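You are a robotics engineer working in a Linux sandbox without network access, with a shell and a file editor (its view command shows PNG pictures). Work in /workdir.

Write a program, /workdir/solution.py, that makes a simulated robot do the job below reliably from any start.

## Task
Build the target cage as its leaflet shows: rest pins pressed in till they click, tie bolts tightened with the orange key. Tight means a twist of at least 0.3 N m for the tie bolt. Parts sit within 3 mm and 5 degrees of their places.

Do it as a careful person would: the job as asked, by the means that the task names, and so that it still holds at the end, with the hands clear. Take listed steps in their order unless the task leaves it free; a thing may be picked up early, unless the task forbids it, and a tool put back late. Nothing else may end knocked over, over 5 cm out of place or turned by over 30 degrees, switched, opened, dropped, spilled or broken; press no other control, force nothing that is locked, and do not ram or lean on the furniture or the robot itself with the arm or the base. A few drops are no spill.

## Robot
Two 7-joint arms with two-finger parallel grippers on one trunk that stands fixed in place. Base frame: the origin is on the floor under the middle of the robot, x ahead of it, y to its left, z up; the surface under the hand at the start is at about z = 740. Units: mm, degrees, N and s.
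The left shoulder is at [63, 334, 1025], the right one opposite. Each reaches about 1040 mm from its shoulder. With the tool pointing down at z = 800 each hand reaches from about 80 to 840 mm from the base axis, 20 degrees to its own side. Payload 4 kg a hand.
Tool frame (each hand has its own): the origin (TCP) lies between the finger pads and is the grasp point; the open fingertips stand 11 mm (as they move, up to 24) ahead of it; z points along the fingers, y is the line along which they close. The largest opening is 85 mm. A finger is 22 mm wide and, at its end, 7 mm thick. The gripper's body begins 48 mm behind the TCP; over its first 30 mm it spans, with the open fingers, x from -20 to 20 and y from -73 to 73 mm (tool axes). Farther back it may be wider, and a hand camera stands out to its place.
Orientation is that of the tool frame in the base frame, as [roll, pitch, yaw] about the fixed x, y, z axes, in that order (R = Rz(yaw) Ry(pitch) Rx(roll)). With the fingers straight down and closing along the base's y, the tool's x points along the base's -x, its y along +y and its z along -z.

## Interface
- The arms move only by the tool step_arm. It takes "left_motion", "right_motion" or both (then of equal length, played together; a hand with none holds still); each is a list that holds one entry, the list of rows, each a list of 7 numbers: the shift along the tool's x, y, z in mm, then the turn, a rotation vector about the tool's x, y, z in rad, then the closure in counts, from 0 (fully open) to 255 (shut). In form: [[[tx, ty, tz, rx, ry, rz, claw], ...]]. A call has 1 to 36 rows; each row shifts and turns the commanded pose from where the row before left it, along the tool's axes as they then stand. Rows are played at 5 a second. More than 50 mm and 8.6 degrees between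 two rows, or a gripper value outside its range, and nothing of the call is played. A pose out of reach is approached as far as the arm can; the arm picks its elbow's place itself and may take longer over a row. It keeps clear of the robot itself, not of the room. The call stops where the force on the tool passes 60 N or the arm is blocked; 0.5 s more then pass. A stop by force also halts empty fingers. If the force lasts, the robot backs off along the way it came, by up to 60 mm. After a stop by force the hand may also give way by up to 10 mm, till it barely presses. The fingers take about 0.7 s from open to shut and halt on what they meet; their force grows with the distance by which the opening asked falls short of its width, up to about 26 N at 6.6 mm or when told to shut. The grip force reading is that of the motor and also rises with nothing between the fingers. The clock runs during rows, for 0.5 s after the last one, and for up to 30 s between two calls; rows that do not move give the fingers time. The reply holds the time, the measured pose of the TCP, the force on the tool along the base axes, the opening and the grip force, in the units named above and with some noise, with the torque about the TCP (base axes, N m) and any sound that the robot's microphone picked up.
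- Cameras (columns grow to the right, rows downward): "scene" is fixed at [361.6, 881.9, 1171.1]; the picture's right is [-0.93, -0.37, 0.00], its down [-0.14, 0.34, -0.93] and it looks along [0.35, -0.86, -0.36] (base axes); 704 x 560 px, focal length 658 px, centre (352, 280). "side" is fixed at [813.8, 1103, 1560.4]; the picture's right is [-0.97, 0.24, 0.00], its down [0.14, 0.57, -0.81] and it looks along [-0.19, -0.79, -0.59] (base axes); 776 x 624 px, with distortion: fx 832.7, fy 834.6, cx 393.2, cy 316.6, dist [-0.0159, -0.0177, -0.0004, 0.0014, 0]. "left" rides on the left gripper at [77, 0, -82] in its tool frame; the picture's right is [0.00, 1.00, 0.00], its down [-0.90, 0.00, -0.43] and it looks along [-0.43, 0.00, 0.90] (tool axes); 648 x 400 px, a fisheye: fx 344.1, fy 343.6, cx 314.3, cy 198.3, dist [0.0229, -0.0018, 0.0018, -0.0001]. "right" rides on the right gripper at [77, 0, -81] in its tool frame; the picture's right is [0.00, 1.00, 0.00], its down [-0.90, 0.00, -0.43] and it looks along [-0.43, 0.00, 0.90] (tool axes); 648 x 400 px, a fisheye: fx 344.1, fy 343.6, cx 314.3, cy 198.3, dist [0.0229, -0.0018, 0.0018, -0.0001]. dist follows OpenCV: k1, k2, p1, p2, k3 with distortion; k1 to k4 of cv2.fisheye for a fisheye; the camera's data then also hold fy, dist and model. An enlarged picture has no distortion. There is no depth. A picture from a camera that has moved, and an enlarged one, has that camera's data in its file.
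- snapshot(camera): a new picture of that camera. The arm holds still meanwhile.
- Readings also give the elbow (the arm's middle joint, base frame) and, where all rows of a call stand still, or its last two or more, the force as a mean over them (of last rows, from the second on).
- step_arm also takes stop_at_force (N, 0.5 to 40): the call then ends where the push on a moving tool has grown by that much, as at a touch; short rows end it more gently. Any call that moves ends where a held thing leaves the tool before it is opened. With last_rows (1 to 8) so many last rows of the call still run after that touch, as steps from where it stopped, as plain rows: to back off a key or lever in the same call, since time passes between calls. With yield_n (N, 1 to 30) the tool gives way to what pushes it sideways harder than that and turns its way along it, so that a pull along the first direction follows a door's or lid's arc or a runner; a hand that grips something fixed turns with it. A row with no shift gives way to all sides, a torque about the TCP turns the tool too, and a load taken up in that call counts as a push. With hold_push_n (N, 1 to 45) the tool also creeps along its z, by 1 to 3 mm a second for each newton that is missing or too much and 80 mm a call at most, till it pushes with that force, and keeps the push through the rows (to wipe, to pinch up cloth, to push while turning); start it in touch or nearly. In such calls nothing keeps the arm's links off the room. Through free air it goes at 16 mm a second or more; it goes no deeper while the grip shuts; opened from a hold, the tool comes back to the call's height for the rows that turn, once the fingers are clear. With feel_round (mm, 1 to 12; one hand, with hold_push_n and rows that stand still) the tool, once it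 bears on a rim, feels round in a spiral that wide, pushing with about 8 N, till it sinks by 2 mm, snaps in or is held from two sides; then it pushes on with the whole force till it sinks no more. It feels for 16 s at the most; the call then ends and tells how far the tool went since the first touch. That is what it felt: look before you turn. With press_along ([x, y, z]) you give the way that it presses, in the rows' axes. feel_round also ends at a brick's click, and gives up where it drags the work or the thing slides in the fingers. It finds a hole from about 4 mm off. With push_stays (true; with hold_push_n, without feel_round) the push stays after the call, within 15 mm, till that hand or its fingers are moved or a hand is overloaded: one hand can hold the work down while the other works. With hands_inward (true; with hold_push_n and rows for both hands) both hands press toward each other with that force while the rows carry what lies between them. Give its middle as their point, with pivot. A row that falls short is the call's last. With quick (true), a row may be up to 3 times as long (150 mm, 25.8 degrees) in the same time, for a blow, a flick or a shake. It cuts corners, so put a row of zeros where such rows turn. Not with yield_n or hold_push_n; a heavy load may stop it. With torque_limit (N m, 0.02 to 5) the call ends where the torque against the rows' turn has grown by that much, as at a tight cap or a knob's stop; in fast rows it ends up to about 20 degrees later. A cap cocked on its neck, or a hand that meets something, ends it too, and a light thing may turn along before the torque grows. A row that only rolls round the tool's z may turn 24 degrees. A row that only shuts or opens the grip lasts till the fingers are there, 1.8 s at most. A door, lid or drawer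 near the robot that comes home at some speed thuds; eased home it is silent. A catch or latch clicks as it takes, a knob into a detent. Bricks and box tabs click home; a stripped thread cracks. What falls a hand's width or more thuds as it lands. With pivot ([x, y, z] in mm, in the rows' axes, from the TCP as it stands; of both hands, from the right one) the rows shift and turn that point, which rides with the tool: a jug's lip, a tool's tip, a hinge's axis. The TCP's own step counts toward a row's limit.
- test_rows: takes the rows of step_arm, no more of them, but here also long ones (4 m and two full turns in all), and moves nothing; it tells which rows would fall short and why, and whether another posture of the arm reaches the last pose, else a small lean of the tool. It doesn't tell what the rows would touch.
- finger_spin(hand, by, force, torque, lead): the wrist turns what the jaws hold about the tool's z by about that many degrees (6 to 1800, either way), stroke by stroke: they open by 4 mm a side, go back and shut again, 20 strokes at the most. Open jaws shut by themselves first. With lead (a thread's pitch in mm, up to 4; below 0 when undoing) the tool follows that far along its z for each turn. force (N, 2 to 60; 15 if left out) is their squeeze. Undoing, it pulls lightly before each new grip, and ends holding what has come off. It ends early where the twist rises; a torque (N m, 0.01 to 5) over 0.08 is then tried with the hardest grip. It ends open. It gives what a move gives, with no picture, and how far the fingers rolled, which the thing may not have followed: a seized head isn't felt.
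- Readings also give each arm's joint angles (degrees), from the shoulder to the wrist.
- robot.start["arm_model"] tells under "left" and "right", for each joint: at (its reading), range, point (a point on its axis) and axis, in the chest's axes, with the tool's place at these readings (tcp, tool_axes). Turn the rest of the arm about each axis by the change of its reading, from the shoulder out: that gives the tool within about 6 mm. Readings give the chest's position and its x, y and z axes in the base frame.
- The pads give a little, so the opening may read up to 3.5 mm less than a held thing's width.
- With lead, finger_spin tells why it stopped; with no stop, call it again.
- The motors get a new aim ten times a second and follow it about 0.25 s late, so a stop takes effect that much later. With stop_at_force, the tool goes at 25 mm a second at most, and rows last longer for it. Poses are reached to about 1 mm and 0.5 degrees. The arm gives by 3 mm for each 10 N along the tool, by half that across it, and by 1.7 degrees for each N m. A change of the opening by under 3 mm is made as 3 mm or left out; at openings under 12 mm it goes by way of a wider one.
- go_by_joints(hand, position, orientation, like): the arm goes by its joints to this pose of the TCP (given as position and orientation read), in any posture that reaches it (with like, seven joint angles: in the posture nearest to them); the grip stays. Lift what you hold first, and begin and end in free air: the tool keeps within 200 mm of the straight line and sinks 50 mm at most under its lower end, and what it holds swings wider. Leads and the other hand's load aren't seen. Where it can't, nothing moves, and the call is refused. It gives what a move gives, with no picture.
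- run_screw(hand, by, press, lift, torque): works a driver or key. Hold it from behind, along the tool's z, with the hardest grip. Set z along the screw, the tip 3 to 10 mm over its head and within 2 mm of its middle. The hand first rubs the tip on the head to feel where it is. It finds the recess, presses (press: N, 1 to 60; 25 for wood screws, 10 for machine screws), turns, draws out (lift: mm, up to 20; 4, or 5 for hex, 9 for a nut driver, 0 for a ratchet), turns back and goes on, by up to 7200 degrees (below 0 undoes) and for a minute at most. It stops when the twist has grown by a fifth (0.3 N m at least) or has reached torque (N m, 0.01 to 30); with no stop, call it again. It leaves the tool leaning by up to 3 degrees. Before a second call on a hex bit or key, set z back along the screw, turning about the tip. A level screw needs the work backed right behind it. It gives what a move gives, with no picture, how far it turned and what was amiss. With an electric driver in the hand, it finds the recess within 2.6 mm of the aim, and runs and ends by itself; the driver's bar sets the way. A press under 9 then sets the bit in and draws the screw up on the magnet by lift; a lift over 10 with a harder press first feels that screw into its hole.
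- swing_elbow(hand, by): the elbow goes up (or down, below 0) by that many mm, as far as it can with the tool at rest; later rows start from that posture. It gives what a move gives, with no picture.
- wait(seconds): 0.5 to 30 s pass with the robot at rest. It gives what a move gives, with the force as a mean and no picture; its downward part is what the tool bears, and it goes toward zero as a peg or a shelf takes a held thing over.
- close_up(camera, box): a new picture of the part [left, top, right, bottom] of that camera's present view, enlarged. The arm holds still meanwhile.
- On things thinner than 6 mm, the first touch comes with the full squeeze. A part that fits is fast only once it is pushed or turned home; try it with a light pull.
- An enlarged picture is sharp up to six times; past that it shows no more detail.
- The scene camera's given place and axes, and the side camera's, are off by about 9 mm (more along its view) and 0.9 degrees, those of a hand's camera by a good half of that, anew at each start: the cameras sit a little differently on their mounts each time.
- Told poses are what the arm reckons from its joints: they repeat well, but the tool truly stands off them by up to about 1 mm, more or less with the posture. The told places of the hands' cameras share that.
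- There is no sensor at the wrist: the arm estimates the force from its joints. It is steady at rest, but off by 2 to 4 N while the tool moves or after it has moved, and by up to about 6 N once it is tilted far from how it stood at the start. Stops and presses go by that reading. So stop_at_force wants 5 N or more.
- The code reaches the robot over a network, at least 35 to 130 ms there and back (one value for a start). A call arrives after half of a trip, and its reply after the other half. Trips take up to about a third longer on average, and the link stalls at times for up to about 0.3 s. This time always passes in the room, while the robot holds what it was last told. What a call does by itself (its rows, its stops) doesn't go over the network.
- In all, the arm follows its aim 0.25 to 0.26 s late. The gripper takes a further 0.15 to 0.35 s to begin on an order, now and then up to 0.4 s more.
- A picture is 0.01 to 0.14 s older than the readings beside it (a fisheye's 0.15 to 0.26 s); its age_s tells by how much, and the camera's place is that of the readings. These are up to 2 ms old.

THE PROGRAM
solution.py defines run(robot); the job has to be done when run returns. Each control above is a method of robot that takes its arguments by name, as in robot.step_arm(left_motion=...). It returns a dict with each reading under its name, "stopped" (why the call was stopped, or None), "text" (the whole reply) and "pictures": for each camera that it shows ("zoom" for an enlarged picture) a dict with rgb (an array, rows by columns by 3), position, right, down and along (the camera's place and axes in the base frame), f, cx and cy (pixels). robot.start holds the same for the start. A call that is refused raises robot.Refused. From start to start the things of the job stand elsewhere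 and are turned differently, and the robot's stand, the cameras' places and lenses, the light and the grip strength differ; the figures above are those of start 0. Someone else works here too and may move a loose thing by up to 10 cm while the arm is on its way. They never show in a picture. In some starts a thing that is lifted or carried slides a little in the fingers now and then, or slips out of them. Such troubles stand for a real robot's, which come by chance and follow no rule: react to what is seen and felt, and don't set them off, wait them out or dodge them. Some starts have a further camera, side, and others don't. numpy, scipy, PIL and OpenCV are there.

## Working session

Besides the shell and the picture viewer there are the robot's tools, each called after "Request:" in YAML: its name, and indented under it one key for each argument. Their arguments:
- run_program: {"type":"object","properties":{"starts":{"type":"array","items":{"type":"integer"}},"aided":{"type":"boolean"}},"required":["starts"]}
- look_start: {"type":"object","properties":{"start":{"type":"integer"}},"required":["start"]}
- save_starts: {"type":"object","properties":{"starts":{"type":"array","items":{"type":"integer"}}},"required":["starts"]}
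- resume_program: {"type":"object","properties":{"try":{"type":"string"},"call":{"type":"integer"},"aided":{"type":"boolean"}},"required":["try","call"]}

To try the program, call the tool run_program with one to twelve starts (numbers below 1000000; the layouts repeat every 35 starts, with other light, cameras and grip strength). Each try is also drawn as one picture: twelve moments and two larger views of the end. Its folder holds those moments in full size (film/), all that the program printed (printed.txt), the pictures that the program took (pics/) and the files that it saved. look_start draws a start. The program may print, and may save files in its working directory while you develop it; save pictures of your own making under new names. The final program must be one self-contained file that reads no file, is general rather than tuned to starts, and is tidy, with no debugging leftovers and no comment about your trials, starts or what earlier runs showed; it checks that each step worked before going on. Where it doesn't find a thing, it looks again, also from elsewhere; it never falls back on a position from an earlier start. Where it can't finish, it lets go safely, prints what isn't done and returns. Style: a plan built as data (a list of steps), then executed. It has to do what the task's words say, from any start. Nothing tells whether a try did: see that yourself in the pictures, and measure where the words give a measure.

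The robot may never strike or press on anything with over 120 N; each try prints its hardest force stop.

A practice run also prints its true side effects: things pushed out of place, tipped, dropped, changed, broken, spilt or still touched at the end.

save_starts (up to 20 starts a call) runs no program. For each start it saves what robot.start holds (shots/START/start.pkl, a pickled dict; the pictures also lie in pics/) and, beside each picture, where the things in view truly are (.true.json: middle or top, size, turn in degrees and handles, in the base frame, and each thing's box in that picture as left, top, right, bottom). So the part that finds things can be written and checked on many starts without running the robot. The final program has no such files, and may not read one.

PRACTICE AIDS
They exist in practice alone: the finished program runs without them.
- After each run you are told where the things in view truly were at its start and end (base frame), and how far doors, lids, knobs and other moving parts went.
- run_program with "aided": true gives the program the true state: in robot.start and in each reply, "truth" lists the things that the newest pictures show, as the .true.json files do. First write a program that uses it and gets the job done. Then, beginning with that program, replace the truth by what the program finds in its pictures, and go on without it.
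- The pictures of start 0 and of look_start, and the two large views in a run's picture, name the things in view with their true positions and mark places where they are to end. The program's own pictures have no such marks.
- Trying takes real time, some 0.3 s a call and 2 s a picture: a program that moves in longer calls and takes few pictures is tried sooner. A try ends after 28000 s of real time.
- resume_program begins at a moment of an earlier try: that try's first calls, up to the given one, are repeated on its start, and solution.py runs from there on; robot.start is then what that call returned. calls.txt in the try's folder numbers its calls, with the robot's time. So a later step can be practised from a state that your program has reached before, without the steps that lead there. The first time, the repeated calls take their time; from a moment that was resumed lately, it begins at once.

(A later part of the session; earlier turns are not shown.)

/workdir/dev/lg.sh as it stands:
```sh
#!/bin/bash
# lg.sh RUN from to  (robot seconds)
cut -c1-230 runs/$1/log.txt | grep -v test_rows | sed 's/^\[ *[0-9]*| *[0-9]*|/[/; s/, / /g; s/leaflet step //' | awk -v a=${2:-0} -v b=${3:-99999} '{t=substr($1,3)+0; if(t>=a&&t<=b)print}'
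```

```bash
cd /workdir; cat src/j_handling.py
```

```text
# ---------------------------------------------------------------- taking and putting

SIGHT_HEIGHT = 14.0
FEELERS = [np.zeros(3), np.zeros(3), *(1.2 * level(np.array([0, 180, 90, 270]))), *(2.2 * level(np.array([45, 225, 135, 315])))]
HOME_WITHIN = 2.5
HEADS_AND_STEMS = {BOLT: (bolt_shape(shank=None), shank_shape()), KEY: (key_shape(shaft=None), shaft_shape())}


def around(kind, T, margin=8.0):
    """Points that a picture has to take in to show the thing."""
    return np.vstack([carry(T, kind.shape.hull[::3]) + margin * np.array(way) for way in itertools.product((1, -1), repeat=3)])


def hover_over(kind, T, tool):
    """The tool lifted clear of the part, which it then sees between its fingers."""
    top, tips = carry(T, kind.shape.hull)[:, 2].max(), carry(tool, hand_shape(30).hull)[:, 2].min()
    return raised(tool, np.clip(top + 14 - tips, 32, 70))


def free_fit(bench, kind, T, view, screens):
    """The fit, to one view from close by, of a part that rests about at T; it may be turned a little, or lean."""
    prior = spread(3, 0.5 if kind is PIN else 1.0, 2, 8)
    fit = max((fit_shape(kind.shape, T, [view], prior, reach, screens) for reach in (3.0, 7.0)), key=Fit.weight)
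    if fit.merit > 0.82:
        return fit
    T = shifted(T, fit.pose[:3, 3] - T[:3, 3])
    middle, sight = pose(carry(T, kind.signs[0][1].hull.mean(0))), unit(T[:3, 3] - view.eye)
    spins = turns("z", (0,) if kind.is_round and off_plumb(T) < 10 else (-7, 7, -14, 14))
    guesses = [middle @ spin @ inverse(middle) @ T for spin in spins] + [T @ double for double in kind.doubles if kind is POST]
    fit = max([fit, *(fit_shape(kind.shape, guess, [view], prior, 3.0, screens) for guess in guesses)], key=Fit.weight)
    if fit.merit > 0.78:
        return fit
    guesses = tipped(kind, fit.pose, (-4, 4, -12, 12, -25, 25)) + [shifted(fit.pose, sight * far) for far in (-8, -4, 4, 8)]
    other = max((fit_shape(kind.shape, guess, [view], spread(4, 4, 6, 10), 3.0, screens) for guess in guesses), key=Fit.weight)
    sunk = bench.table - lowest(kind, other.pose)
    other = fit_shape(kind.shape, shifted(other.pose, sight * sunk / sight[2] * (sunk > -5)), [view], prior, 2.0, screens)
    return other if other.merit > fit.merit + 0.05 and other.count > fit.count else fit


def close_fit(bench, thing, T, view):
    """As free_fit, but a pin in its hole stands plumb, and a loose part lies flat unless the view speaks against it."""
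    kind, screens = thing.kind, bench.screens([thing])

    def fit_flat(T, reach):
        return fit_shape(kind.shape, T, [view], spread(3, 0.2, 0.1, 8), reach, screens)

    if kind is PIN and thing.holder:
        fit = max((fit_flat(T, reach) for reach in (3.0, 7.0)), key=Fit.weight)
        if fit.merit > 0.6:
            return fit
    fit = free_fit(bench, kind, T, view, screens)
    flat = settled(bench, kind, fit.pose)
    if flat is None or thing.holder:
        return fit
    flat = fit_flat(flat, 3.0)
    return flat if flat.weight() > 0.9 * fit.weight() else fit


def fit_hanging(kind, T, tool, view):
    """The fit of a bolt or the key that hangs by its head and may have sunk or swung; the tip tells how far it has swung."""
    head_shape, stem_shape = HEADS_AND_STEMS[kind]

    def fit_head(T, reach):
        return fit_shape(head_shape, T, [view], spread(0.6 if kind is BOLT else 2.0, 1.0, 0.1, 0.1), reach)

    def fit_stem(T, swing):
        T = twisted(T, np.r_[0, 0, 0, np.radians(swing) * tool[:3, 1]])
        return fit_shape(stem_shape, T, [view], known_to((0.05,) * 3, (1, 0.5, 0.3), tool[:3, :3]), 2.0)

    head = max((fit_head(raised(T, -sunk), 2.0) for sunk in ((0, 4, 8) if kind is KEY else (0,))), key=Fit.weight)
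    stems = [fit_stem(head.pose, swing) for swing in np.arange(-12, 12.1, 0.8)]
    stem = max(stems, key=lambda fit: (fit.support + fit.mark_support) * (fit.count > 14) - angle_between(fit.pose[:3, 2], T[:3, 2]) / 40)
    if DEBUG: DEBUG("tip", head.merit, head.count, stem.support, stem.mark_support, stem.count)
    if stem.support > 0.75 and stem.mark_support > 0.65 and stem.count > 14:
        for _ in range(6 if kind is KEY else 0):
            head = fit_head(stem.pose, 1.5)
            stem = fit_stem(head.pose, 0)
        head.pose, head.support = stem.pose, max(head.support, stem.support)
    return head


def side_step(bench, arm, sight):
    """A shift from the sight by which the tip of a hanging bolt comes to be seen against a plain ground."""
    eye, tip = (sight @ arm.mount)[:3, 3], carry(sight @ arm.held, (0, 0, -BOLT_LENGTH))
    rim = tip + 9 * level(np.arange(0.0, 360, 60))
    ground = eye + (rim - eye) * (bench.table + 1 - eye[2]) / (rim - eye)[:, 2:]

    def cost(step):
        clutter = sum(hidden(*body, eye + step, ground + step, 0).mean() for body in bench.screens([arm.load, bench.the(PLATE)]))
        return 3 * clutter + arm.strain(shifted(sight, step)[None])[0] + np.linalg.norm(step) / 40

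    return min((length * level(angle) for length in (0, 28, 38) for angle in np.arange(0.0, 360, 30)), key=cost)


def differ(A, B, mm, degrees):
    return distance(A, B) > mm or np.degrees(np.linalg.norm(twist_between(A, B)[3:])) > degrees


class Handler(Lookout):
    """Takes parts and puts them in places, with a look before each and a look after."""

    def __init__(self, robot):
        super().__init__(robot)
        self.bad_takes = []

    def go(self, arm, goal, opening=None):
        if not self.travel(arm, goal, opening):
            raise Trouble(f"the {arm.name} arm can't get there")

    def is_bad(self, move):
        """Whether much the same take has gone wrong before."""
        return any(arm is move.arm and not differ(move.take, T, 12, 14) for arm, T in self.bad_takes)

    def can_do(self, move):
        """Whether the arm can follow the whole move from where it is."""
        arm, kind, goal, width = move.arm, move.thing.kind, pose_of(move.place), move.hold.grip.width
        if self.is_bad(move):
            return False
        hover, relief = hover_over(kind, move.thing.pose, move.take), self.relief([move.thing])
        sight = raised(move.put, entry_depth(relief, kind, goal) + SIGHT_HEIGHT)
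        points = np.vstack([hand_points(width), carry(inverse(move.put) @ goal, kind.shape.skin(7.0))])
        onward = route(arm, move.take, sight, relief, points, self.bench.table + LOWEST_TRAVEL)
        return bool(onward and self.can_reach(arm, hover, move.opening, [move.take, *onward[1], move.put]))

    def study(self, arm, points, holder, without):
        """Pictures of the points and of the holder, whose pose is brought up to date; gives them and that pose as seen."""
        views = [arm.look(points)]
        if arm.load:
            self.fit_load(arm, views[0])
        if holder is None:
            return views, np.eye(4)
        views.append(arm.look(carry(holder.pose, holder.kind.shape.hull)))
        shown = [thing for thing in self.bench.family(holder) if thing is not without and thing.kind is not PIN]
        shape = assembly(holder.kind, [(thing.kind, thing.local) for thing in shown if thing is not holder])
        fit = fit_shape(shape, holder.pose, views, spread(3, 0.7, 0.25, 2), 4.0, self.bench.screens(shown))
        if DEBUG: DEBUG("holder", holder.kind.name, fit.merit, fit.count, fit.shown, fit.pose[:3, 3] - holder.pose[:3, 3], yaw_of(fit.pose), lean(fit.pose), shape, fit.pose)
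        if fit.merit > 0.55:
            holder.pose = upright((*fit.pose[:2, 3], holder.pose[2, 3]), yaw_of(fit.pose))
            return views, fit.pose
        if fit.shown > 60:
            raise Trouble(f"the {holder.kind.name} is not where it was")
        return views, holder.pose

    def fit_load(self, arm, view):
        """Finds how the thing sits in the fingers; it may have slid or swung between the pads."""
        thing, tool = arm.load, view.screens[0][1]
        pivot = pose((0, 0, finger_tip(arm.opening) - 8))

        def best(held, swings, slides, sides, reach):
            prior = known_to((reach / 2, 1.0, reach / 2), (0.7, reach, 0.7), tool[:3, :3])
            guesses = [tool @ pose(shift) @ pivot @ turn("y", swing) @ inverse(pivot) @ held
                       for swing, *shift in itertools.product(swings, slides[:3], sides, slides)]
            return max((fit_shape(thing.kind.shape, guess, [view], prior, reach) for guess in guesses), key=Fit.weight)

        if arm.has_by_head:
            fit = fit_hanging(thing.kind, tool @ arm.held, tool, view)
        else:
            fit = best(arm.held, [0], [0], (0, -1, 1), 1.6 if thing.kind is PIN else 2.5)
        side = (inverse(tool) @ fit.pose - arm.held)[1, 3]
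        for doubtful, swings, slides in (({PIN: 0.6, BOLT: 0.0, KEY: 0.0}.get(thing.kind, 0.82), (0, -6, 6), (0, -4, 4)),
                                         (0.6, range(-60, 61, 10), (0, -8, 8, -16, 16))):
            if fit.merit < doubtful:
                other = best(arm.held, swings, slides, [side], 4.0)
                fit = other if other.merit > 0.68 and other.weight() > 1.3 * fit.weight() else fit
        if thing.kind is POST and fit.merit < 0.7:
            others = [best(arm.held @ spin, [0], [0], [side], 2.5) for spin in turns("z", (-30, -15, 15, 30))]
            fit = max([fit, *(other for other in others if other.merit > 0.7)], key=Fit.weight)
        if DEBUG: DEBUG("load", thing.kind.name, fit.merit, fit.count, twist_between(arm.held, inverse(tool) @ fit.pose) * (1, 1, 1, 57.3, 57.3, 57.3), thing.kind.shape, fit.pose)
        if fit.merit > 0.55:
            arm.held = inverse(tool) @ fit.pose
        thing.pose = tool @ arm.held

    def reach_down(self, arm, tool):
        """Lowers the empty hand to this pose by feel; the pose counts as bad until it is struck off the list."""
        self.bad_takes.append((arm, tool))
        arm.glide(between(arm.aim, raised(tool, arm.aim[2, 3] - tool[2, 3])))
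        if not arm.creep(tool, TOUCH + 1, 4.0) and arm.tool[2, 3] > tool[2, 3] + 1:
            if DEBUG: DEBUG("early", arm.reading["stopped"], arm.force, arm.tool[:3, 3] - tool[:3, 3])
            arm.rise(4)
            arm.creep(tool, TOUCH + 4, 3.0)
        if arm.tool[2, 3] > tool[2, 3] + 3:
            raise Trouble("something is in the way of the fingers")

    def grasp(self, move):
        """Shuts the fingers on the thing. False if a close look shows that it lies otherwise than the move supposed."""
        arm, thing, hold = move.arm, move.thing, move.hold
        kind, width, self.focus = thing.kind, hold.grip.width, thing.pose[:3, 3]
        self.go(arm, hover_over(kind, thing.pose, move.take), move.opening)
        fit = close_fit(self.bench, thing, thing.pose, arm.look(around(kind, thing.pose)))
        if DEBUG: DEBUG("take", kind.name, arm.name, hold.tilt, fit.merit, fit.count, twist_between(thing.pose, fit.pose) * (1, 1, 1, 57.3, 57.3, 57.3), kind.shape, fit.pose)
        if fit.merit < 0.6:
            self.bench.things.remove(thing)
            raise Trouble(f"the {kind.name} is not where it was")
        thing.pose = standing(fit.pose)
        take = hold.tool(kind, thing.pose)
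        if take is None or differ(take, move.take, 6, 14) or \
                room_cost(self.relief([thing]), take, width, move.opening - width - 3) == np.inf:
            return False
        self.reach_down(arm, take)
        arm.grip(SHUT)
        if DEBUG: DEBUG("grip", arm.opening, arm.tool[:3, 3] - take[:3, 3])
        if not -3.6 < arm.opening - width < 2.0:
            raise Trouble(f"the fingers did not get the {kind.name}")
        self.bad_takes.pop()
        arm.load, arm.held = thing, hold.held(thing.pose, arm.tool)
        return True

    def lift(self, arm):
        """Draws what the fingers hold clear of what it sits in; if it sticks, they leave it there."""
        thing, start = arm.load, arm.aim
        depth = entry_depth(self.relief([thing]), thing.kind, thing.pose)
        if not arm.creep(raised(arm.tool, depth + 5), 20, 5.0):
            self.bad_takes.append((arm, start))
            arm.creep(start, TOUCH + 4, 5.0)
            self.let_go(arm)
            raise Trouble(f"the {thing.kind.name} does not come away")
        thing.local, thing.holder, thing.seated, thing.hemmed_in = thing.pose, None, False, False

    def take(self, move):
        if self.grasp(move):
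            self.lift(move.arm)
        return move.arm.load is not None

    def can_put(self, arm, place, relief):
        tool = raised(pose_of(place) @ inverse(arm.held), 2.5)
        return np.isfinite(posture_costs(arm, tool[None], 30)[0] + room_cost(relief, tool, arm.opening, RELEASE_PLAY))

    def hover_with(self, arm, places):
        """Brings what the arm holds over the first of the places that it can; gives that place, its depth and the side step."""
        relief = self.relief([arm.load])
        for place in itertools.islice((place for place in places if self.can_put(arm, place, relief)), 8):
            entry = entry_depth(relief, arm.load.kind, pose_of(place))
            sight = raised(pose_of(place) @ inverse(arm.held), entry + SIGHT_HEIGHT)
            step = side_step(self.bench, arm, sight) if arm.has_by_head and arm.load.kind is BOLT and place[0] else np.zeros(3)
            if not differ(sight, arm.aim, 45 if step.any() else 20, 12):
                arm.glide(between(arm.aim, shifted(sight, step), 15, 3))
            elif not self.travel(arm, shifted(sight, step)):
                continue
            return place, entry, step
        raise Trouble(f"the {arm.load.kind.name} can't be brought to its place as it sits in the fingers")

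    def put(self, arm, places):
        """Sets what the arm holds down in one of the places, the first if it can, and lets go; it feels round about if need be."""
        thing, feelers = arm.load, list(FEELERS)
        for _ in range(len(FEELERS) + 4):
            (holder, local), entry, step = self.hover_with(arm, places)
            self.focus = arm.tool[:3, 3]
            self.check_load(arm)
            _, seen = self.study(arm, around(thing.kind, arm.tool @ arm.held), holder, thing)
            tool = seen @ local @ inverse(arm.held)
            sight = raised(tool, entry + SIGHT_HEIGHT)
            if differ(shifted(sight, step), arm.tool, 8, 2.5) or not self.can_put(arm, (holder, local), self.relief([thing])):
                continue
            if step.any():
                arm.play(between(arm.aim, sight, 15, 3))
            tool = shifted(tool, carry(turn("z", tool_angles(tool)[0]), feelers.pop(0)))
            if self.lower(arm, tool, entry, thing.kind is PIN and holder is self.bench.the(PLATE)):
                thing.holder, thing.local = holder, local
                self.let_go(arm)
                return self.inspect(arm, thing, local)
            arm.creep(raised(tool, entry + SIGHT_HEIGHT), 20, 5.0)
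            if not feelers or holder is None:
                break
        raise Trouble(f"the {thing.kind.name} does not go into its place")

    def lower(self, arm, tool, entry, clicks):
        """Lowers what the arm holds to this tool pose; False if it meets something on the way, or a pin does not click."""
        arm.heard = ""
        arm.glide(between(arm.aim, raised(tool, entry + 3), 8))
        arm.creep(raised(tool, -3), TOUCH, 2.0 if entry < 30 else 3.0)
        height = arm.tool[2, 3] - tool[2, 3]
        if DEBUG: first = height
        kind = arm.load.kind
        if height < entry - 1 if clicks else 1.5 < height < min(entry - 2.5, 9) and kind is not BOLT:
            arm.push(tool[2, 3] - np.arange(2, 27 if clicks else 7, 4))
            height = arm.tool[2, 3] - tool[2, 3]
        if DEBUG: DEBUG("lower", entry, first, height, arm.tool[:2, 3] - tool[:2, 3], arm.force, arm.heard)
        self.check_load(arm)
        if kind is PIN:
            sunk_in_fingers = np.clip(height - entry - 0.5, 0, 5)
            arm.held = inverse(arm.tool) @ raised(arm.tool @ arm.held, -sunk_in_fingers)
        return "snap" in arm.heard if clicks else height < (8 if kind is BOLT and entry > 12 else SPIGOT / 2)

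    def check_load(self, arm):
        if not arm.holds():
            raise Trouble(f"the {arm.load.kind.name} has left the fingers")

    def let_go(self, arm):
        thing, arm.load = arm.load, None
        arm.play([raised(arm.aim, max(0.0, arm.tool[2, 3] - arm.aim[2, 3]))])
        arm.grip(arm.opening + RELEASE_PLAY + 0.5)
        arm.glide(between(arm.aim, hover_over(thing.kind, thing.pose, arm.aim), 15))

    def inspect(self, arm, thing, local):
        """Looks whether the thing is home at this pose in its holder; if it is not, it counts as loose."""
        kind, holder = thing.kind, thing.holder
        views, seen = self.study(arm, around(kind, thing.pose), holder, thing)
        in_cage = holder is self.bench.the(PLATE)
        if in_cage:
            prior, screens = spread(1.2, 0.7 if kind is PIN else 2.0, 3, 8), self.bench.screens([thing])
            home, high = (fit_shape(kind.shape, raised(seen @ local, z), views[:1], prior, 3.5, screens) for z in (0, SPIGOT))
            fit = high if high.merit > home.merit + 0.05 and kind is not BOLT else home
        else:
            fit = close_fit(self.bench, thing, seen @ local, views[0])
        error = twist_between(seen @ local, fit.pose)
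        if DEBUG: DEBUG("inspect", kind.name, fit.merit, fit.count, error * (1, 1, 1, 57.3, 57.3, 57.3), kind.shape, fit.pose)
        clicked = in_cage and kind is PIN and "snap" in arm.heard
        if fit.merit < (0.35 if clicked else 0.55):
            self.bench.things.remove(thing)
            raise Trouble(f"the {kind.name} is not where it was put")
        thing.local = inverse(seen) @ fit.pose
        spin = turn("z", -np.degrees(error[5]) * np.sign(local[2, 2]) * kind.is_round)
        if clicked or (in_cage and not differ(thing.local @ spin, local, HOME_WITHIN, 4.5)):
            thing.local, thing.seated = local, True
        elif holder is None or in_cage or differ(thing.local @ spin, local, 8, 20):
            thing.local, thing.holder = standing(thing.pose), None

    def carry_out(self, choice):
        """Does a (move, the places that would do instead); False if there is no such choice."""
        if not choice:
            return False
        move, places = choice
        if self.take(move):
            move.thing.stops += move.place[0] is not self.bench.the(PLATE) and move.thing.kind is not KEY
            self.put(move.arm, [move.place, *places])
        return True

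    def aside(self, thing):
        """Where the thing can wait: lists of places, the better list first."""
        return [places for places in (free_holes(self.bench, thing.kind), self.spots_for(thing)) if places]

    def spots_for(self, thing):
        return free_spots(self.bench, thing, self.relief([thing]))

    def free_hand(self, arm):
        """Lays aside what the arm still holds, and lifts the hand clear."""
        thing = arm.load
        if thing and not arm.holds():
            self.focus, arm.load = arm.tool[:3, 3], None
            self.bench.things.remove(thing)
        for places in self.aside(thing) if arm.load else ():
            thing.pose = arm.tool @ arm.held
            with contextlib.suppress(Trouble):
                return self.put(arm, places)
            if not arm.holds():
                return self.free_hand(arm)
        if arm.load:
            self.set_down(arm)
        if arm.asked_opening == SHUT:
            arm.grip(min(max(arm.opening, 20) + TAKE_PLAY, WIDE_OPEN))
        arm.rise(40)

    def take_stock(self):
        """After a surprise: frees the hand and finds out where things now are."""
        self.free_hand(self.active)
        self.look_again(self.home[:3, 3] if self.focus is None else self.focus)

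    def withdraw(self):
        """Leaves both hands empty and clear of the bench."""
        for arm in self.arms if self.home is not None else ():
            with contextlib.suppress(Trouble):
                if arm.asked_opening == SHUT:
                    self.free_hand(arm)
                self.park(arm)

    def set_down(self, arm):
        """Lowers what the arm holds onto a free spot in whatever way it hangs, and lets go; it then has to be found anew."""
        thing, relief = arm.load, self.relief([arm.load])
        hanging = arm.tool @ arm.held
        for _, spot in free_spots(self.bench, Thing(thing.kind, hanging), relief):
            R = spot @ inverse(hanging)
            T = turn("z", azimuth((R[0, 0] + R[1, 1], R[1, 0] - R[0, 1]))) @ hanging
            T = shifted(T, middle_of(thing.kind, spot) - middle_of(thing.kind, T))
            tool = raised(T @ inverse(arm.held), entry_depth(relief, thing.kind, T))
            if np.isfinite(room_cost(relief, raised(tool, 4), arm.opening, TAKE_PLAY) + arm.strain(tool[None])[0]) and \
                    self.travel(arm, raised(tool, 30)):
                break
        arm.creep(raised(arm.aim, self.bench.table - arm.aim[2, 3]), TOUCH, 3.0)
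        self.focus, thing.pose = arm.tool[:3, 3], arm.tool @ arm.held
        self.let_go(arm)
        self.bench.things.remove(thing)
        self.is_sure = False
```

```bash
cd /workdir; cat src/n_fitting.py src/o_plan.py
```

```text
# ---------------------------------------------------------------- building and tightening

KEY_TIP = np.array([0.0, 0.0, -KEY_LENGTH])
KEY_STRAIN = 0.72       # the most at which an arm can still turn the key plumb
KEY_TURNS = (0, 30, -45)     # from straight ahead, for one try after another
THREAD_PITCH = 1.25
TIGHT, FIRM = 0.36, 0.5     # N m: the least twist that counts, with a margin for the reading, and the twist aimed at
KEY_STIFFNESS, KEY_PLAY = 0.18, 6.0     # N m a degree; degrees


def key_strains(arm, tops):
    """How hard it is for the arm to hold the key plumb on bolt heads at these points."""
    ahead = level(azimuth(tops - arm.shoulder))
    tools = np.zeros((*tops.shape[:-1], 4, 4))
    tools[..., :3, 0], tools[..., :3, 2], tools[..., :3, 3] = ahead, -UP, tops + UP * (KEY_LENGTH + 14)
    return arm.strain(tools)


def rolled(arm, angle):
    """The arm's aim, turned about the shaft of the key that it holds."""
    tip = pose(carry(arm.held, KEY_TIP))
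    return arm.aim @ tip @ turn("z", angle) @ inverse(tip)


class Fitter(Rescuer):
    """Does the steps of the job, one move at a time."""

    def occupant(self, k):
        return self.bench.occupant(self.bench.the(PLATE), self.seats[k][1])

    def is_seated(self, k):
        return self.occupant(k) is not None and self.occupant(k).seated

    def install(self, k):
        """One more move toward having a part home in seat k; what has fallen onto the plate goes first."""
        kind, places = self.seats[k][0], self.places(k)
        for stray in self.strays():
            if stray.kind is kind and not self.occupant(k) and self.carry_out(self.move_toward(stray, places)):
                return
            if self.clear_away(stray, self.bench.the(PLATE).pose[None, :3, 3]) or self.slide_away(stray) or self.open_cage(stray):
                return
        if self.occupant(k):
            self.confirm(self.occupant(k), places)
        elif not self.carry_out(self.next_move(k)):
            self.get_at([thing for thing in self.bench.loose() if thing.kind is kind], places)

    def confirm(self, thing, places):
        """Looks from close by at a part that was merely found in its seat; a pin is set in anew, to hear it click."""
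        plate, local = min(places, key=lambda place: np.linalg.norm(twist_between(place[1], thing.local)[3:]))
        move = next(filter(self.can_do, self.options(thing, [(plate, local)], 30)), None)
        if move is None:
            raise Trouble(f"the {thing.kind.name} in the cage is out of reach")
        if thing.kind is PIN:
            self.carry_out((move, places))
        else:
            self.go(move.arm, hover_over(thing.kind, thing.pose, move.take), move.opening)
            self.inspect(move.arm, thing, local)

    def bring_plate_in_reach(self):
        """One more move toward that: a part out of the plate's way, or the slide itself."""
        plate, loose = self.bench.the(PLATE), [thing for thing in self.bench.loose() if not thing.holder]
        shifts = np.array([length * level(angle) for length in range(10, 130, 10) for angle in np.arange(0.0, 360, 15)])
        costs = 2 * self.reach_costs(shifts) + np.linalg.norm(shifts, axis=1) / 25
        goals = [shifted(plate.pose, shifts[k]) for k in np.argsort(costs)[:np.isfinite(costs).sum()]]
        for poses in itertools.islice(slides(self.bench, goals, self.home, loose), 1):
            points = place_points(poses, PLATE.shape.skin(9.0)).reshape(-1, 3)[::3]
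            if any(self.clear_away(thing, points) for thing in loose if gap_to(thing, points) < 15):
                return
        self.must_slide_cage(goals)

    def key_takes(self, arm):
        """Ways for the arm to draw the key from the rack with the fingers plumb."""
        key = self.bench.the(KEY)
        places = [(key.holder, key.local)]
        return list(itertools.islice(moves(self.bench, [(arm, 0.0)], key, places, tilts=[0.0]), 4))

    def key_is_home(self):
        return any(key.holder is self.bench.the(RACK) for key in self.bench.all(KEY))

    def stow_key(self):
        key, places = self.bench.the(KEY), free_holes(self.bench, KEY)
        if self.active.load is key:
            self.put(self.active, places)
        elif not self.carry_out(self.move_toward(key, places)):
            self.get_at([key], places)

    def bring_near(self, bolt, arms):
        """Slides the cage to where one of the arms reaches this bolt, and as many of the other slack ones as may be."""
        plate = self.bench.the(PLATE)
        ways = list(itertools.product(np.arange(0.0, 360, 8), np.arange(15.0, 300, 15), range(-45, 46, 15)))
        goals = np.array([shifted(plate.pose, level(angle) * length) @ turn("z", spin) for angle, length, spin in ways])
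        tops = place_points(goals, np.array([other.local[:3, 3] for other in [bolt, *self.bench.all(BOLT)] if not other.tight]))
        strains = np.array([key_strains(arm, tops) for arm in arms]).reshape(len(arms), *tops.shape[:2])
        costs = np.sum(5 * (strains > KEY_STRAIN - 0.1), 2) + 3 * np.minimum(strains, 1).max(2) ** 2
        costs = np.where(strains[..., 0] < KEY_STRAIN - 0.06, costs, np.inf).min(0, initial=np.inf)
        costs += [length / 80 + abs(spin) / 30 for _, length, spin in ways]
        self.must_slide_cage(goals[np.argsort(costs)[:np.isfinite(costs).sum()]])

    def is_tight(self, k):
        return self.occupant(k) is not None and self.occupant(k).tight

    def tighten(self, k):
        """One more move toward having the bolt in seat k tight."""
        bolt, key = self.occupant(k), self.bench.the(KEY)
        top = bolt.pose[None, :3, 3]
        if self.active.load is key and key_strains(self.active, top)[0] < KEY_STRAIN:
            return self.turn_key(self.active, bolt)
        if not self.key_is_home():
            return self.stow_key()
        takes = {arm: ways for arm in self.usable if (ways := self.key_takes(arm))}
        slack = np.array([other.pose[:3, 3] for other in self.bench.all(BOLT) if not other.tight])
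        for arm in sorted(takes, key=lambda arm: np.minimum(key_strains(arm, slack), 2).sum()):
            if key_strains(arm, top)[0] < KEY_STRAIN - 0.02:
                self.call_on(arm)
                if arm.is_wound:
                    self.unwind(arm)
                if move := next(filter(self.can_do, takes[arm]), None):
                    return self.take(move)
        return self.bring_near(bolt, list(takes))

    def set_key(self, arm, bolt):
        """Brings the key's tip just over the bolt's head. False if the key sits askew in the fingers."""
        def over(top, height):
            tool = tool_pose((0, 0, 0), azimuth(top - arm.shoulder) + KEY_TURNS[bolt.misses % len(KEY_TURNS)])
            return shifted(tool, top + UP * height - carry(tool @ arm.held, KEY_TIP))

        if arm.is_flipped:
            self.unwind(arm)
        self.focus = bolt.pose[:3, 3]
        sight = over(self.focus, 14)
        if distance(sight, arm.aim) < 25:
            arm.rise(max(0.0, sight[2, 3] - arm.aim[2, 3]))
            arm.glide(between(arm.aim, sight, 45, 8, arm.heading(arm.aim, present=True), arm.heading(sight)))
        else:
            self.go(arm, sight)
        points = np.vstack([around(KEY, arm.tool @ arm.held), self.focus + 20 * level(np.arange(0.0, 360, 45))])
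        views, seen = self.study(arm, points, bolt.holder, bolt)
        fit = fit_shape(BOLT.shape, seen @ bolt.local, views[:1], spread(1.5, 0.7, 0.5, 5), 3.0, self.bench.screens([bolt]))
        if DEBUG: DEBUG("bolt", fit.merit, fit.count, fit.pose[:3, 3] - (seen @ bolt.local)[:3, 3], "tip", carry(arm.held, KEY_TIP), off_plumb(arm.held))
        if np.linalg.norm(carry(arm.held, KEY_TIP)[:2]) > 4 or off_plumb(arm.held) > 4:
            return False
        arm.glide(between(arm.aim, over((fit.pose if fit.merit > 0.3 else seen @ bolt.local)[:3, 3], 6)))
        return True

    def try_bolt(self, arm):
        """With the key in the bolt's head: turns on in small steps, as far as the grip allows; gives the twist borne."""
        arm.creep(raised(arm.aim, -10), TOUCH)
        opening, twists = arm.opening, [0.0] * 4
        for _ in range(25):
            arm.play([rolled(arm, 2.0)])
            twists.append(arm.twist)
            if DEBUG: DEBUG("roll", arm.twist, arm.opening - opening, arm.force, twist_between(arm.aim, arm.tool)[[2, 5]] * (1, 57.3), arm.reading[arm.name + "_joint angles"][6], arm.reading["stopped"] or "", arm.heard)
            if np.mean(twists[-2:]) > FIRM or arm.opening > opening + 1.5 or arm.reading["stopped"]:
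                borne = np.mean(twists[-2:])
                break
        else:
            borne = np.mean(twists[-5:])
        wound_up = max(borne, twists[-1], 0) / KEY_STIFFNESS + 2.6 * max(arm.opening - opening - 0.3, 0)
        arm.play([rolled(arm, -share * (wound_up + KEY_PLAY / 2)) for share in (0.5, 1.0)])
        return borne

    def draw_key(self, arm, bolt):
        """Out of the bolt's head, rocking it so that it can't bind; a look then shows whether the cage has stayed down."""
        start = arm.aim
        for middle in (0, -2.5, 2.5):
            arm.glide([raised(rolled(arm, middle + 2 * (-1) ** (k // 2)), 0.5 * k + 0.1 * max(k - 10, 0) ** 2) for k in range(18)])
            with contextlib.suppress(Trouble):
                return self.study(arm, around(KEY, arm.tool @ arm.held), bolt.holder, bolt)
            arm.creep(start, TOUCH)
        raise Trouble("the key does not come out of the bolt")

    def turn_key(self, arm, bolt):
        if not self.set_key(arm, bolt):
            return self.stow_key()
        reply = arm.take_reading(self.robot.run_screw(hand=arm.name, by=1500, press=10, lift=5, torque=0.45), 1.0)
        if DEBUG: DEBUG("screw", reply["text"].replace("\n", " | "))
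        self.check_load(arm)
        sunk = reply.get("turned", 0) / 360 * THREAD_PITCH
        bolt.local = raised(bolt.local, -min(sunk, bolt.local[2, 3] - BOLT_SEATS[0][2, 3] + BOLT_TRAVEL))
        if reply["stopped"] and "no recess" not in reply["stopped"]:
            bolt.tight = self.try_bolt(arm) > TIGHT
            return self.draw_key(arm, bolt)
        arm.rise(12, 4)
        bolt.misses += bool(reply["stopped"])
        if reply["stopped"] and bolt.misses % len(KEY_TURNS) == 0:
            raise Trouble("the key does not find the bolt's recess")


# ---------------------------------------------------------------- the plan

@dataclass
class Step:
    title: str
    is_done: callable
    advance: callable       # one move toward being done
    moves_left: int = 20
    troubles_left: int = 6


def make_plan(fitter):
    """The leaflet's steps in their order, and what they need before and after."""
    def for_seats(title, is_done, advance, first, count):
        return [Step(f"{title} ({k + 1} of {count})", functools.partial(is_done, first + k), functools.partial(advance, first + k))
                for k in range(count)]

    return [
        Step("find all things", fitter.has_surveyed, fitter.survey, troubles_left=3),
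        Step("take stock after a surprise", lambda: fitter.is_sure, fitter.take_stock, moves_left=60),
        *for_seats("press in a rest pin", fitter.is_seated, fitter.install, 0, 3),
        Step("bring the plate within reach", fitter.plate_is_in_reach, fitter.bring_plate_in_reach),
        *for_seats("stand a lower post", fitter.is_seated, fitter.install, 3, 4),
        *for_seats("lay a long bar", fitter.is_seated, fitter.install, 7, 2),
        *for_seats("stand an upper post", fitter.is_seated, fitter.install, 9, 4),
        *for_seats("lay a short bar", fitter.is_seated, fitter.install, 13, 2),
        *for_seats("drop in a tie bolt", fitter.is_seated, fitter.install, 15, 4),
        *for_seats("tighten a tie bolt", fitter.is_tight, fitter.tighten, 15, 4),
        Step("put the key back", fitter.key_is_home, fitter.stow_key),
        Step("slide the cage back", fitter.cage_is_home, fitter.slide_cage_home),
    ]


def execute(fitter, plan):
    """Always works on the first step that is not done, so that what comes undone is done again; gives the steps left."""
    while step := next((step for step in plan if not step.is_done()), None):
        if not step.moves_left or not step.troubles_left:
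            return [other for other in plan if not (fitter.has_surveyed() and other.is_done())]
        step.moves_left -= 1
        if DEBUG: DEBUG("step", step.title, fitter)
        try:
            step.advance()
        except (Trouble, ValueError, fitter.robot.Refused) as trouble:
            print(f"{step.title}: {trouble}")
            if DEBUG: DEBUG("trouble", trouble)
            step.troubles_left -= 1
            fitter.is_sure = False
    return []


def run(robot):
    fitter = Fitter(robot)
    left = execute(fitter, make_plan(fitter))
    fitter.withdraw()
    print("Not done: " + "; ".join(step.title for step in left) if left else "The cage is built and its bolts are tight.")
```

```bash
cd /workdir; dev/lg.sh 025_start11 690 1100
```

```text
[t692|c491|v120] grip 11.5 [-0.71 0.1 0.04]
[t698|c495|v121] tip 0.79 41 1.0 1.0 259
[t698|c495|v121] load tie bolt 0.98 41 [0.09 0.18 0.25 0.03 0.02 -0.0] | err [0.4 -1.0 1.0] -15.0 0
[t698|c496|v122] holder plate 0.87 1001 1130 [-0.76 1.1 0.01] -90.68 0.04 | err [-0.4 -0.1 0.3] -91.0 0
[t711|c500|v122] lower 127.5 0.49 0.49 [-0.92 -0.28] [1.9 0.1 2.0] 
[t715|c505|v124] holder plate 0.89 956 1064 [-0.14 -0.42 -0.09] -90.8 0.03 | err [-0.6 -0.5 0.2] -91.0 0
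[t715|c505|v124] inspect tie bolt 0.83 93 [0.19 0.12 0.47 0.21 0.11 0.09] | err [0.4 -0.7 0.6] -16.0 0
[t715|c505|v124] STEP drop in a tie bolt (4 of 4)
[t718|c509|v125] take tie bolt right 25.0 0.98 93 [-0.79 0.25 0.19 0.19 0.26 0.02] | err [-0.3 0.0 1.4] -85.0 0
[t723|c512|v125] grip 12.4 [-0.12 0.03 -0.42]
[t725|c513|v125] TROUBLE the tie bolt has slipped out of the fingers 
[t725|c513|v125] STEP take stock after a surprise
[t741|c527|v129] review 4 False {'tie bolt': 1}
[t741|c527|v129] review 4 True {}
[t741|c527|v129] STEP drop in a tie bolt (4 of 4)
[t761|c531|v130] take tie bolt right 15.0 0.0 0 [0.0 0.0 0.0 0.0 0.0 0.0]
[t761|c531|v130] TROUBLE the tie bolt is not where it was 
[t761|c531|v130] STEP take stock after a surprise
[t774|c544|v134] review 4 False {}
[t774|c544|v134] STEP drop in a tie bolt (4 of 4)
[t779|c548|v135] take tie bolt right 25.0 0.0 2 [0.2 -0.36 -0.0 -0.02 -0.01 -0.05]
[t779|c548|v135] TROUBLE the tie bolt is not where it was 
[t779|c548|v135] STEP take stock after a surprise
[t793|c561|v139] review 4 False {'tie bolt': 1}
[t793|c561|v139] review 4 True {'tie bolt': 1}
[t827|c573|v143] review 8 True {}
[t827|c573|v143] STEP drop in a tie bolt (4 of 4)
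[t856|c580|v144] take tie bolt left 5.0 0.0 4 [0.07 0.01 -0.0 -0.0 -0.07 -0.77]
[t856|c580|v144] TROUBLE the tie bolt is not where it was 
[t856|c580|v144] STEP take stock after a surprise
[t871|c593|v148] review 4 False {'tie bolt': 1}
[t871|c593|v148] review 4 True {}
[t871|c593|v148] STEP drop in a tie bolt (4 of 4)
[t905|c596|v148] dislodge snatch tie bolt [635.46 -133.37 781.3] 1.79 [115.94 20.0 0.0] [39.51 -80.86 0.0]
[t916|c600|v148] early stopped in row 13 (right hand): the force on the tool changed by as much as was asked; the commanded pose now lies on the row's line as far along as the tool got [0.6 2.0 0.6] [0.38 1.9 12.01]
[t919|c602|v148] TROUBLE something is in the way of the fingers 
[t919|c602|v148] STEP take stock after a surprise
[t937|c615|v152] check tie bolt [635.46 -133.37 781.3] 0.13 0.02
[t937|c615|v152] review 4 False {'tie bolt': 1}
[t937|c615|v152] review 4 True {}
[t937|c615|v152] STEP drop in a tie bolt (4 of 4)
[t937|c616|v152] dislodge snatch tie bolt [750.1 108.82 764.0] 2.55 [-3.49 40.0 -0.0] [0.0 0.0 0.0]
[t960|c621|v152] TROUBLE the fingers did not get the tie bolt 
[t960|c621|v152] STEP take stock after a surprise
[t973|c635|v156] check tie bolt [750.1 108.82 764.0] 0.06 0.01
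[t973|c635|v156] review 4 False {'tie bolt': 1}
[t973|c635|v156] review 4 True {'tie bolt': 1}
[t1022|c649|v160] review 8 True {'tie bolt': 1}
[t1065|c663|v164] review 12 True {}
[t1065|c663|v164] GIVE UP drop in a tie bolt (4 of 4)
[t1084|c665|v164] end
```

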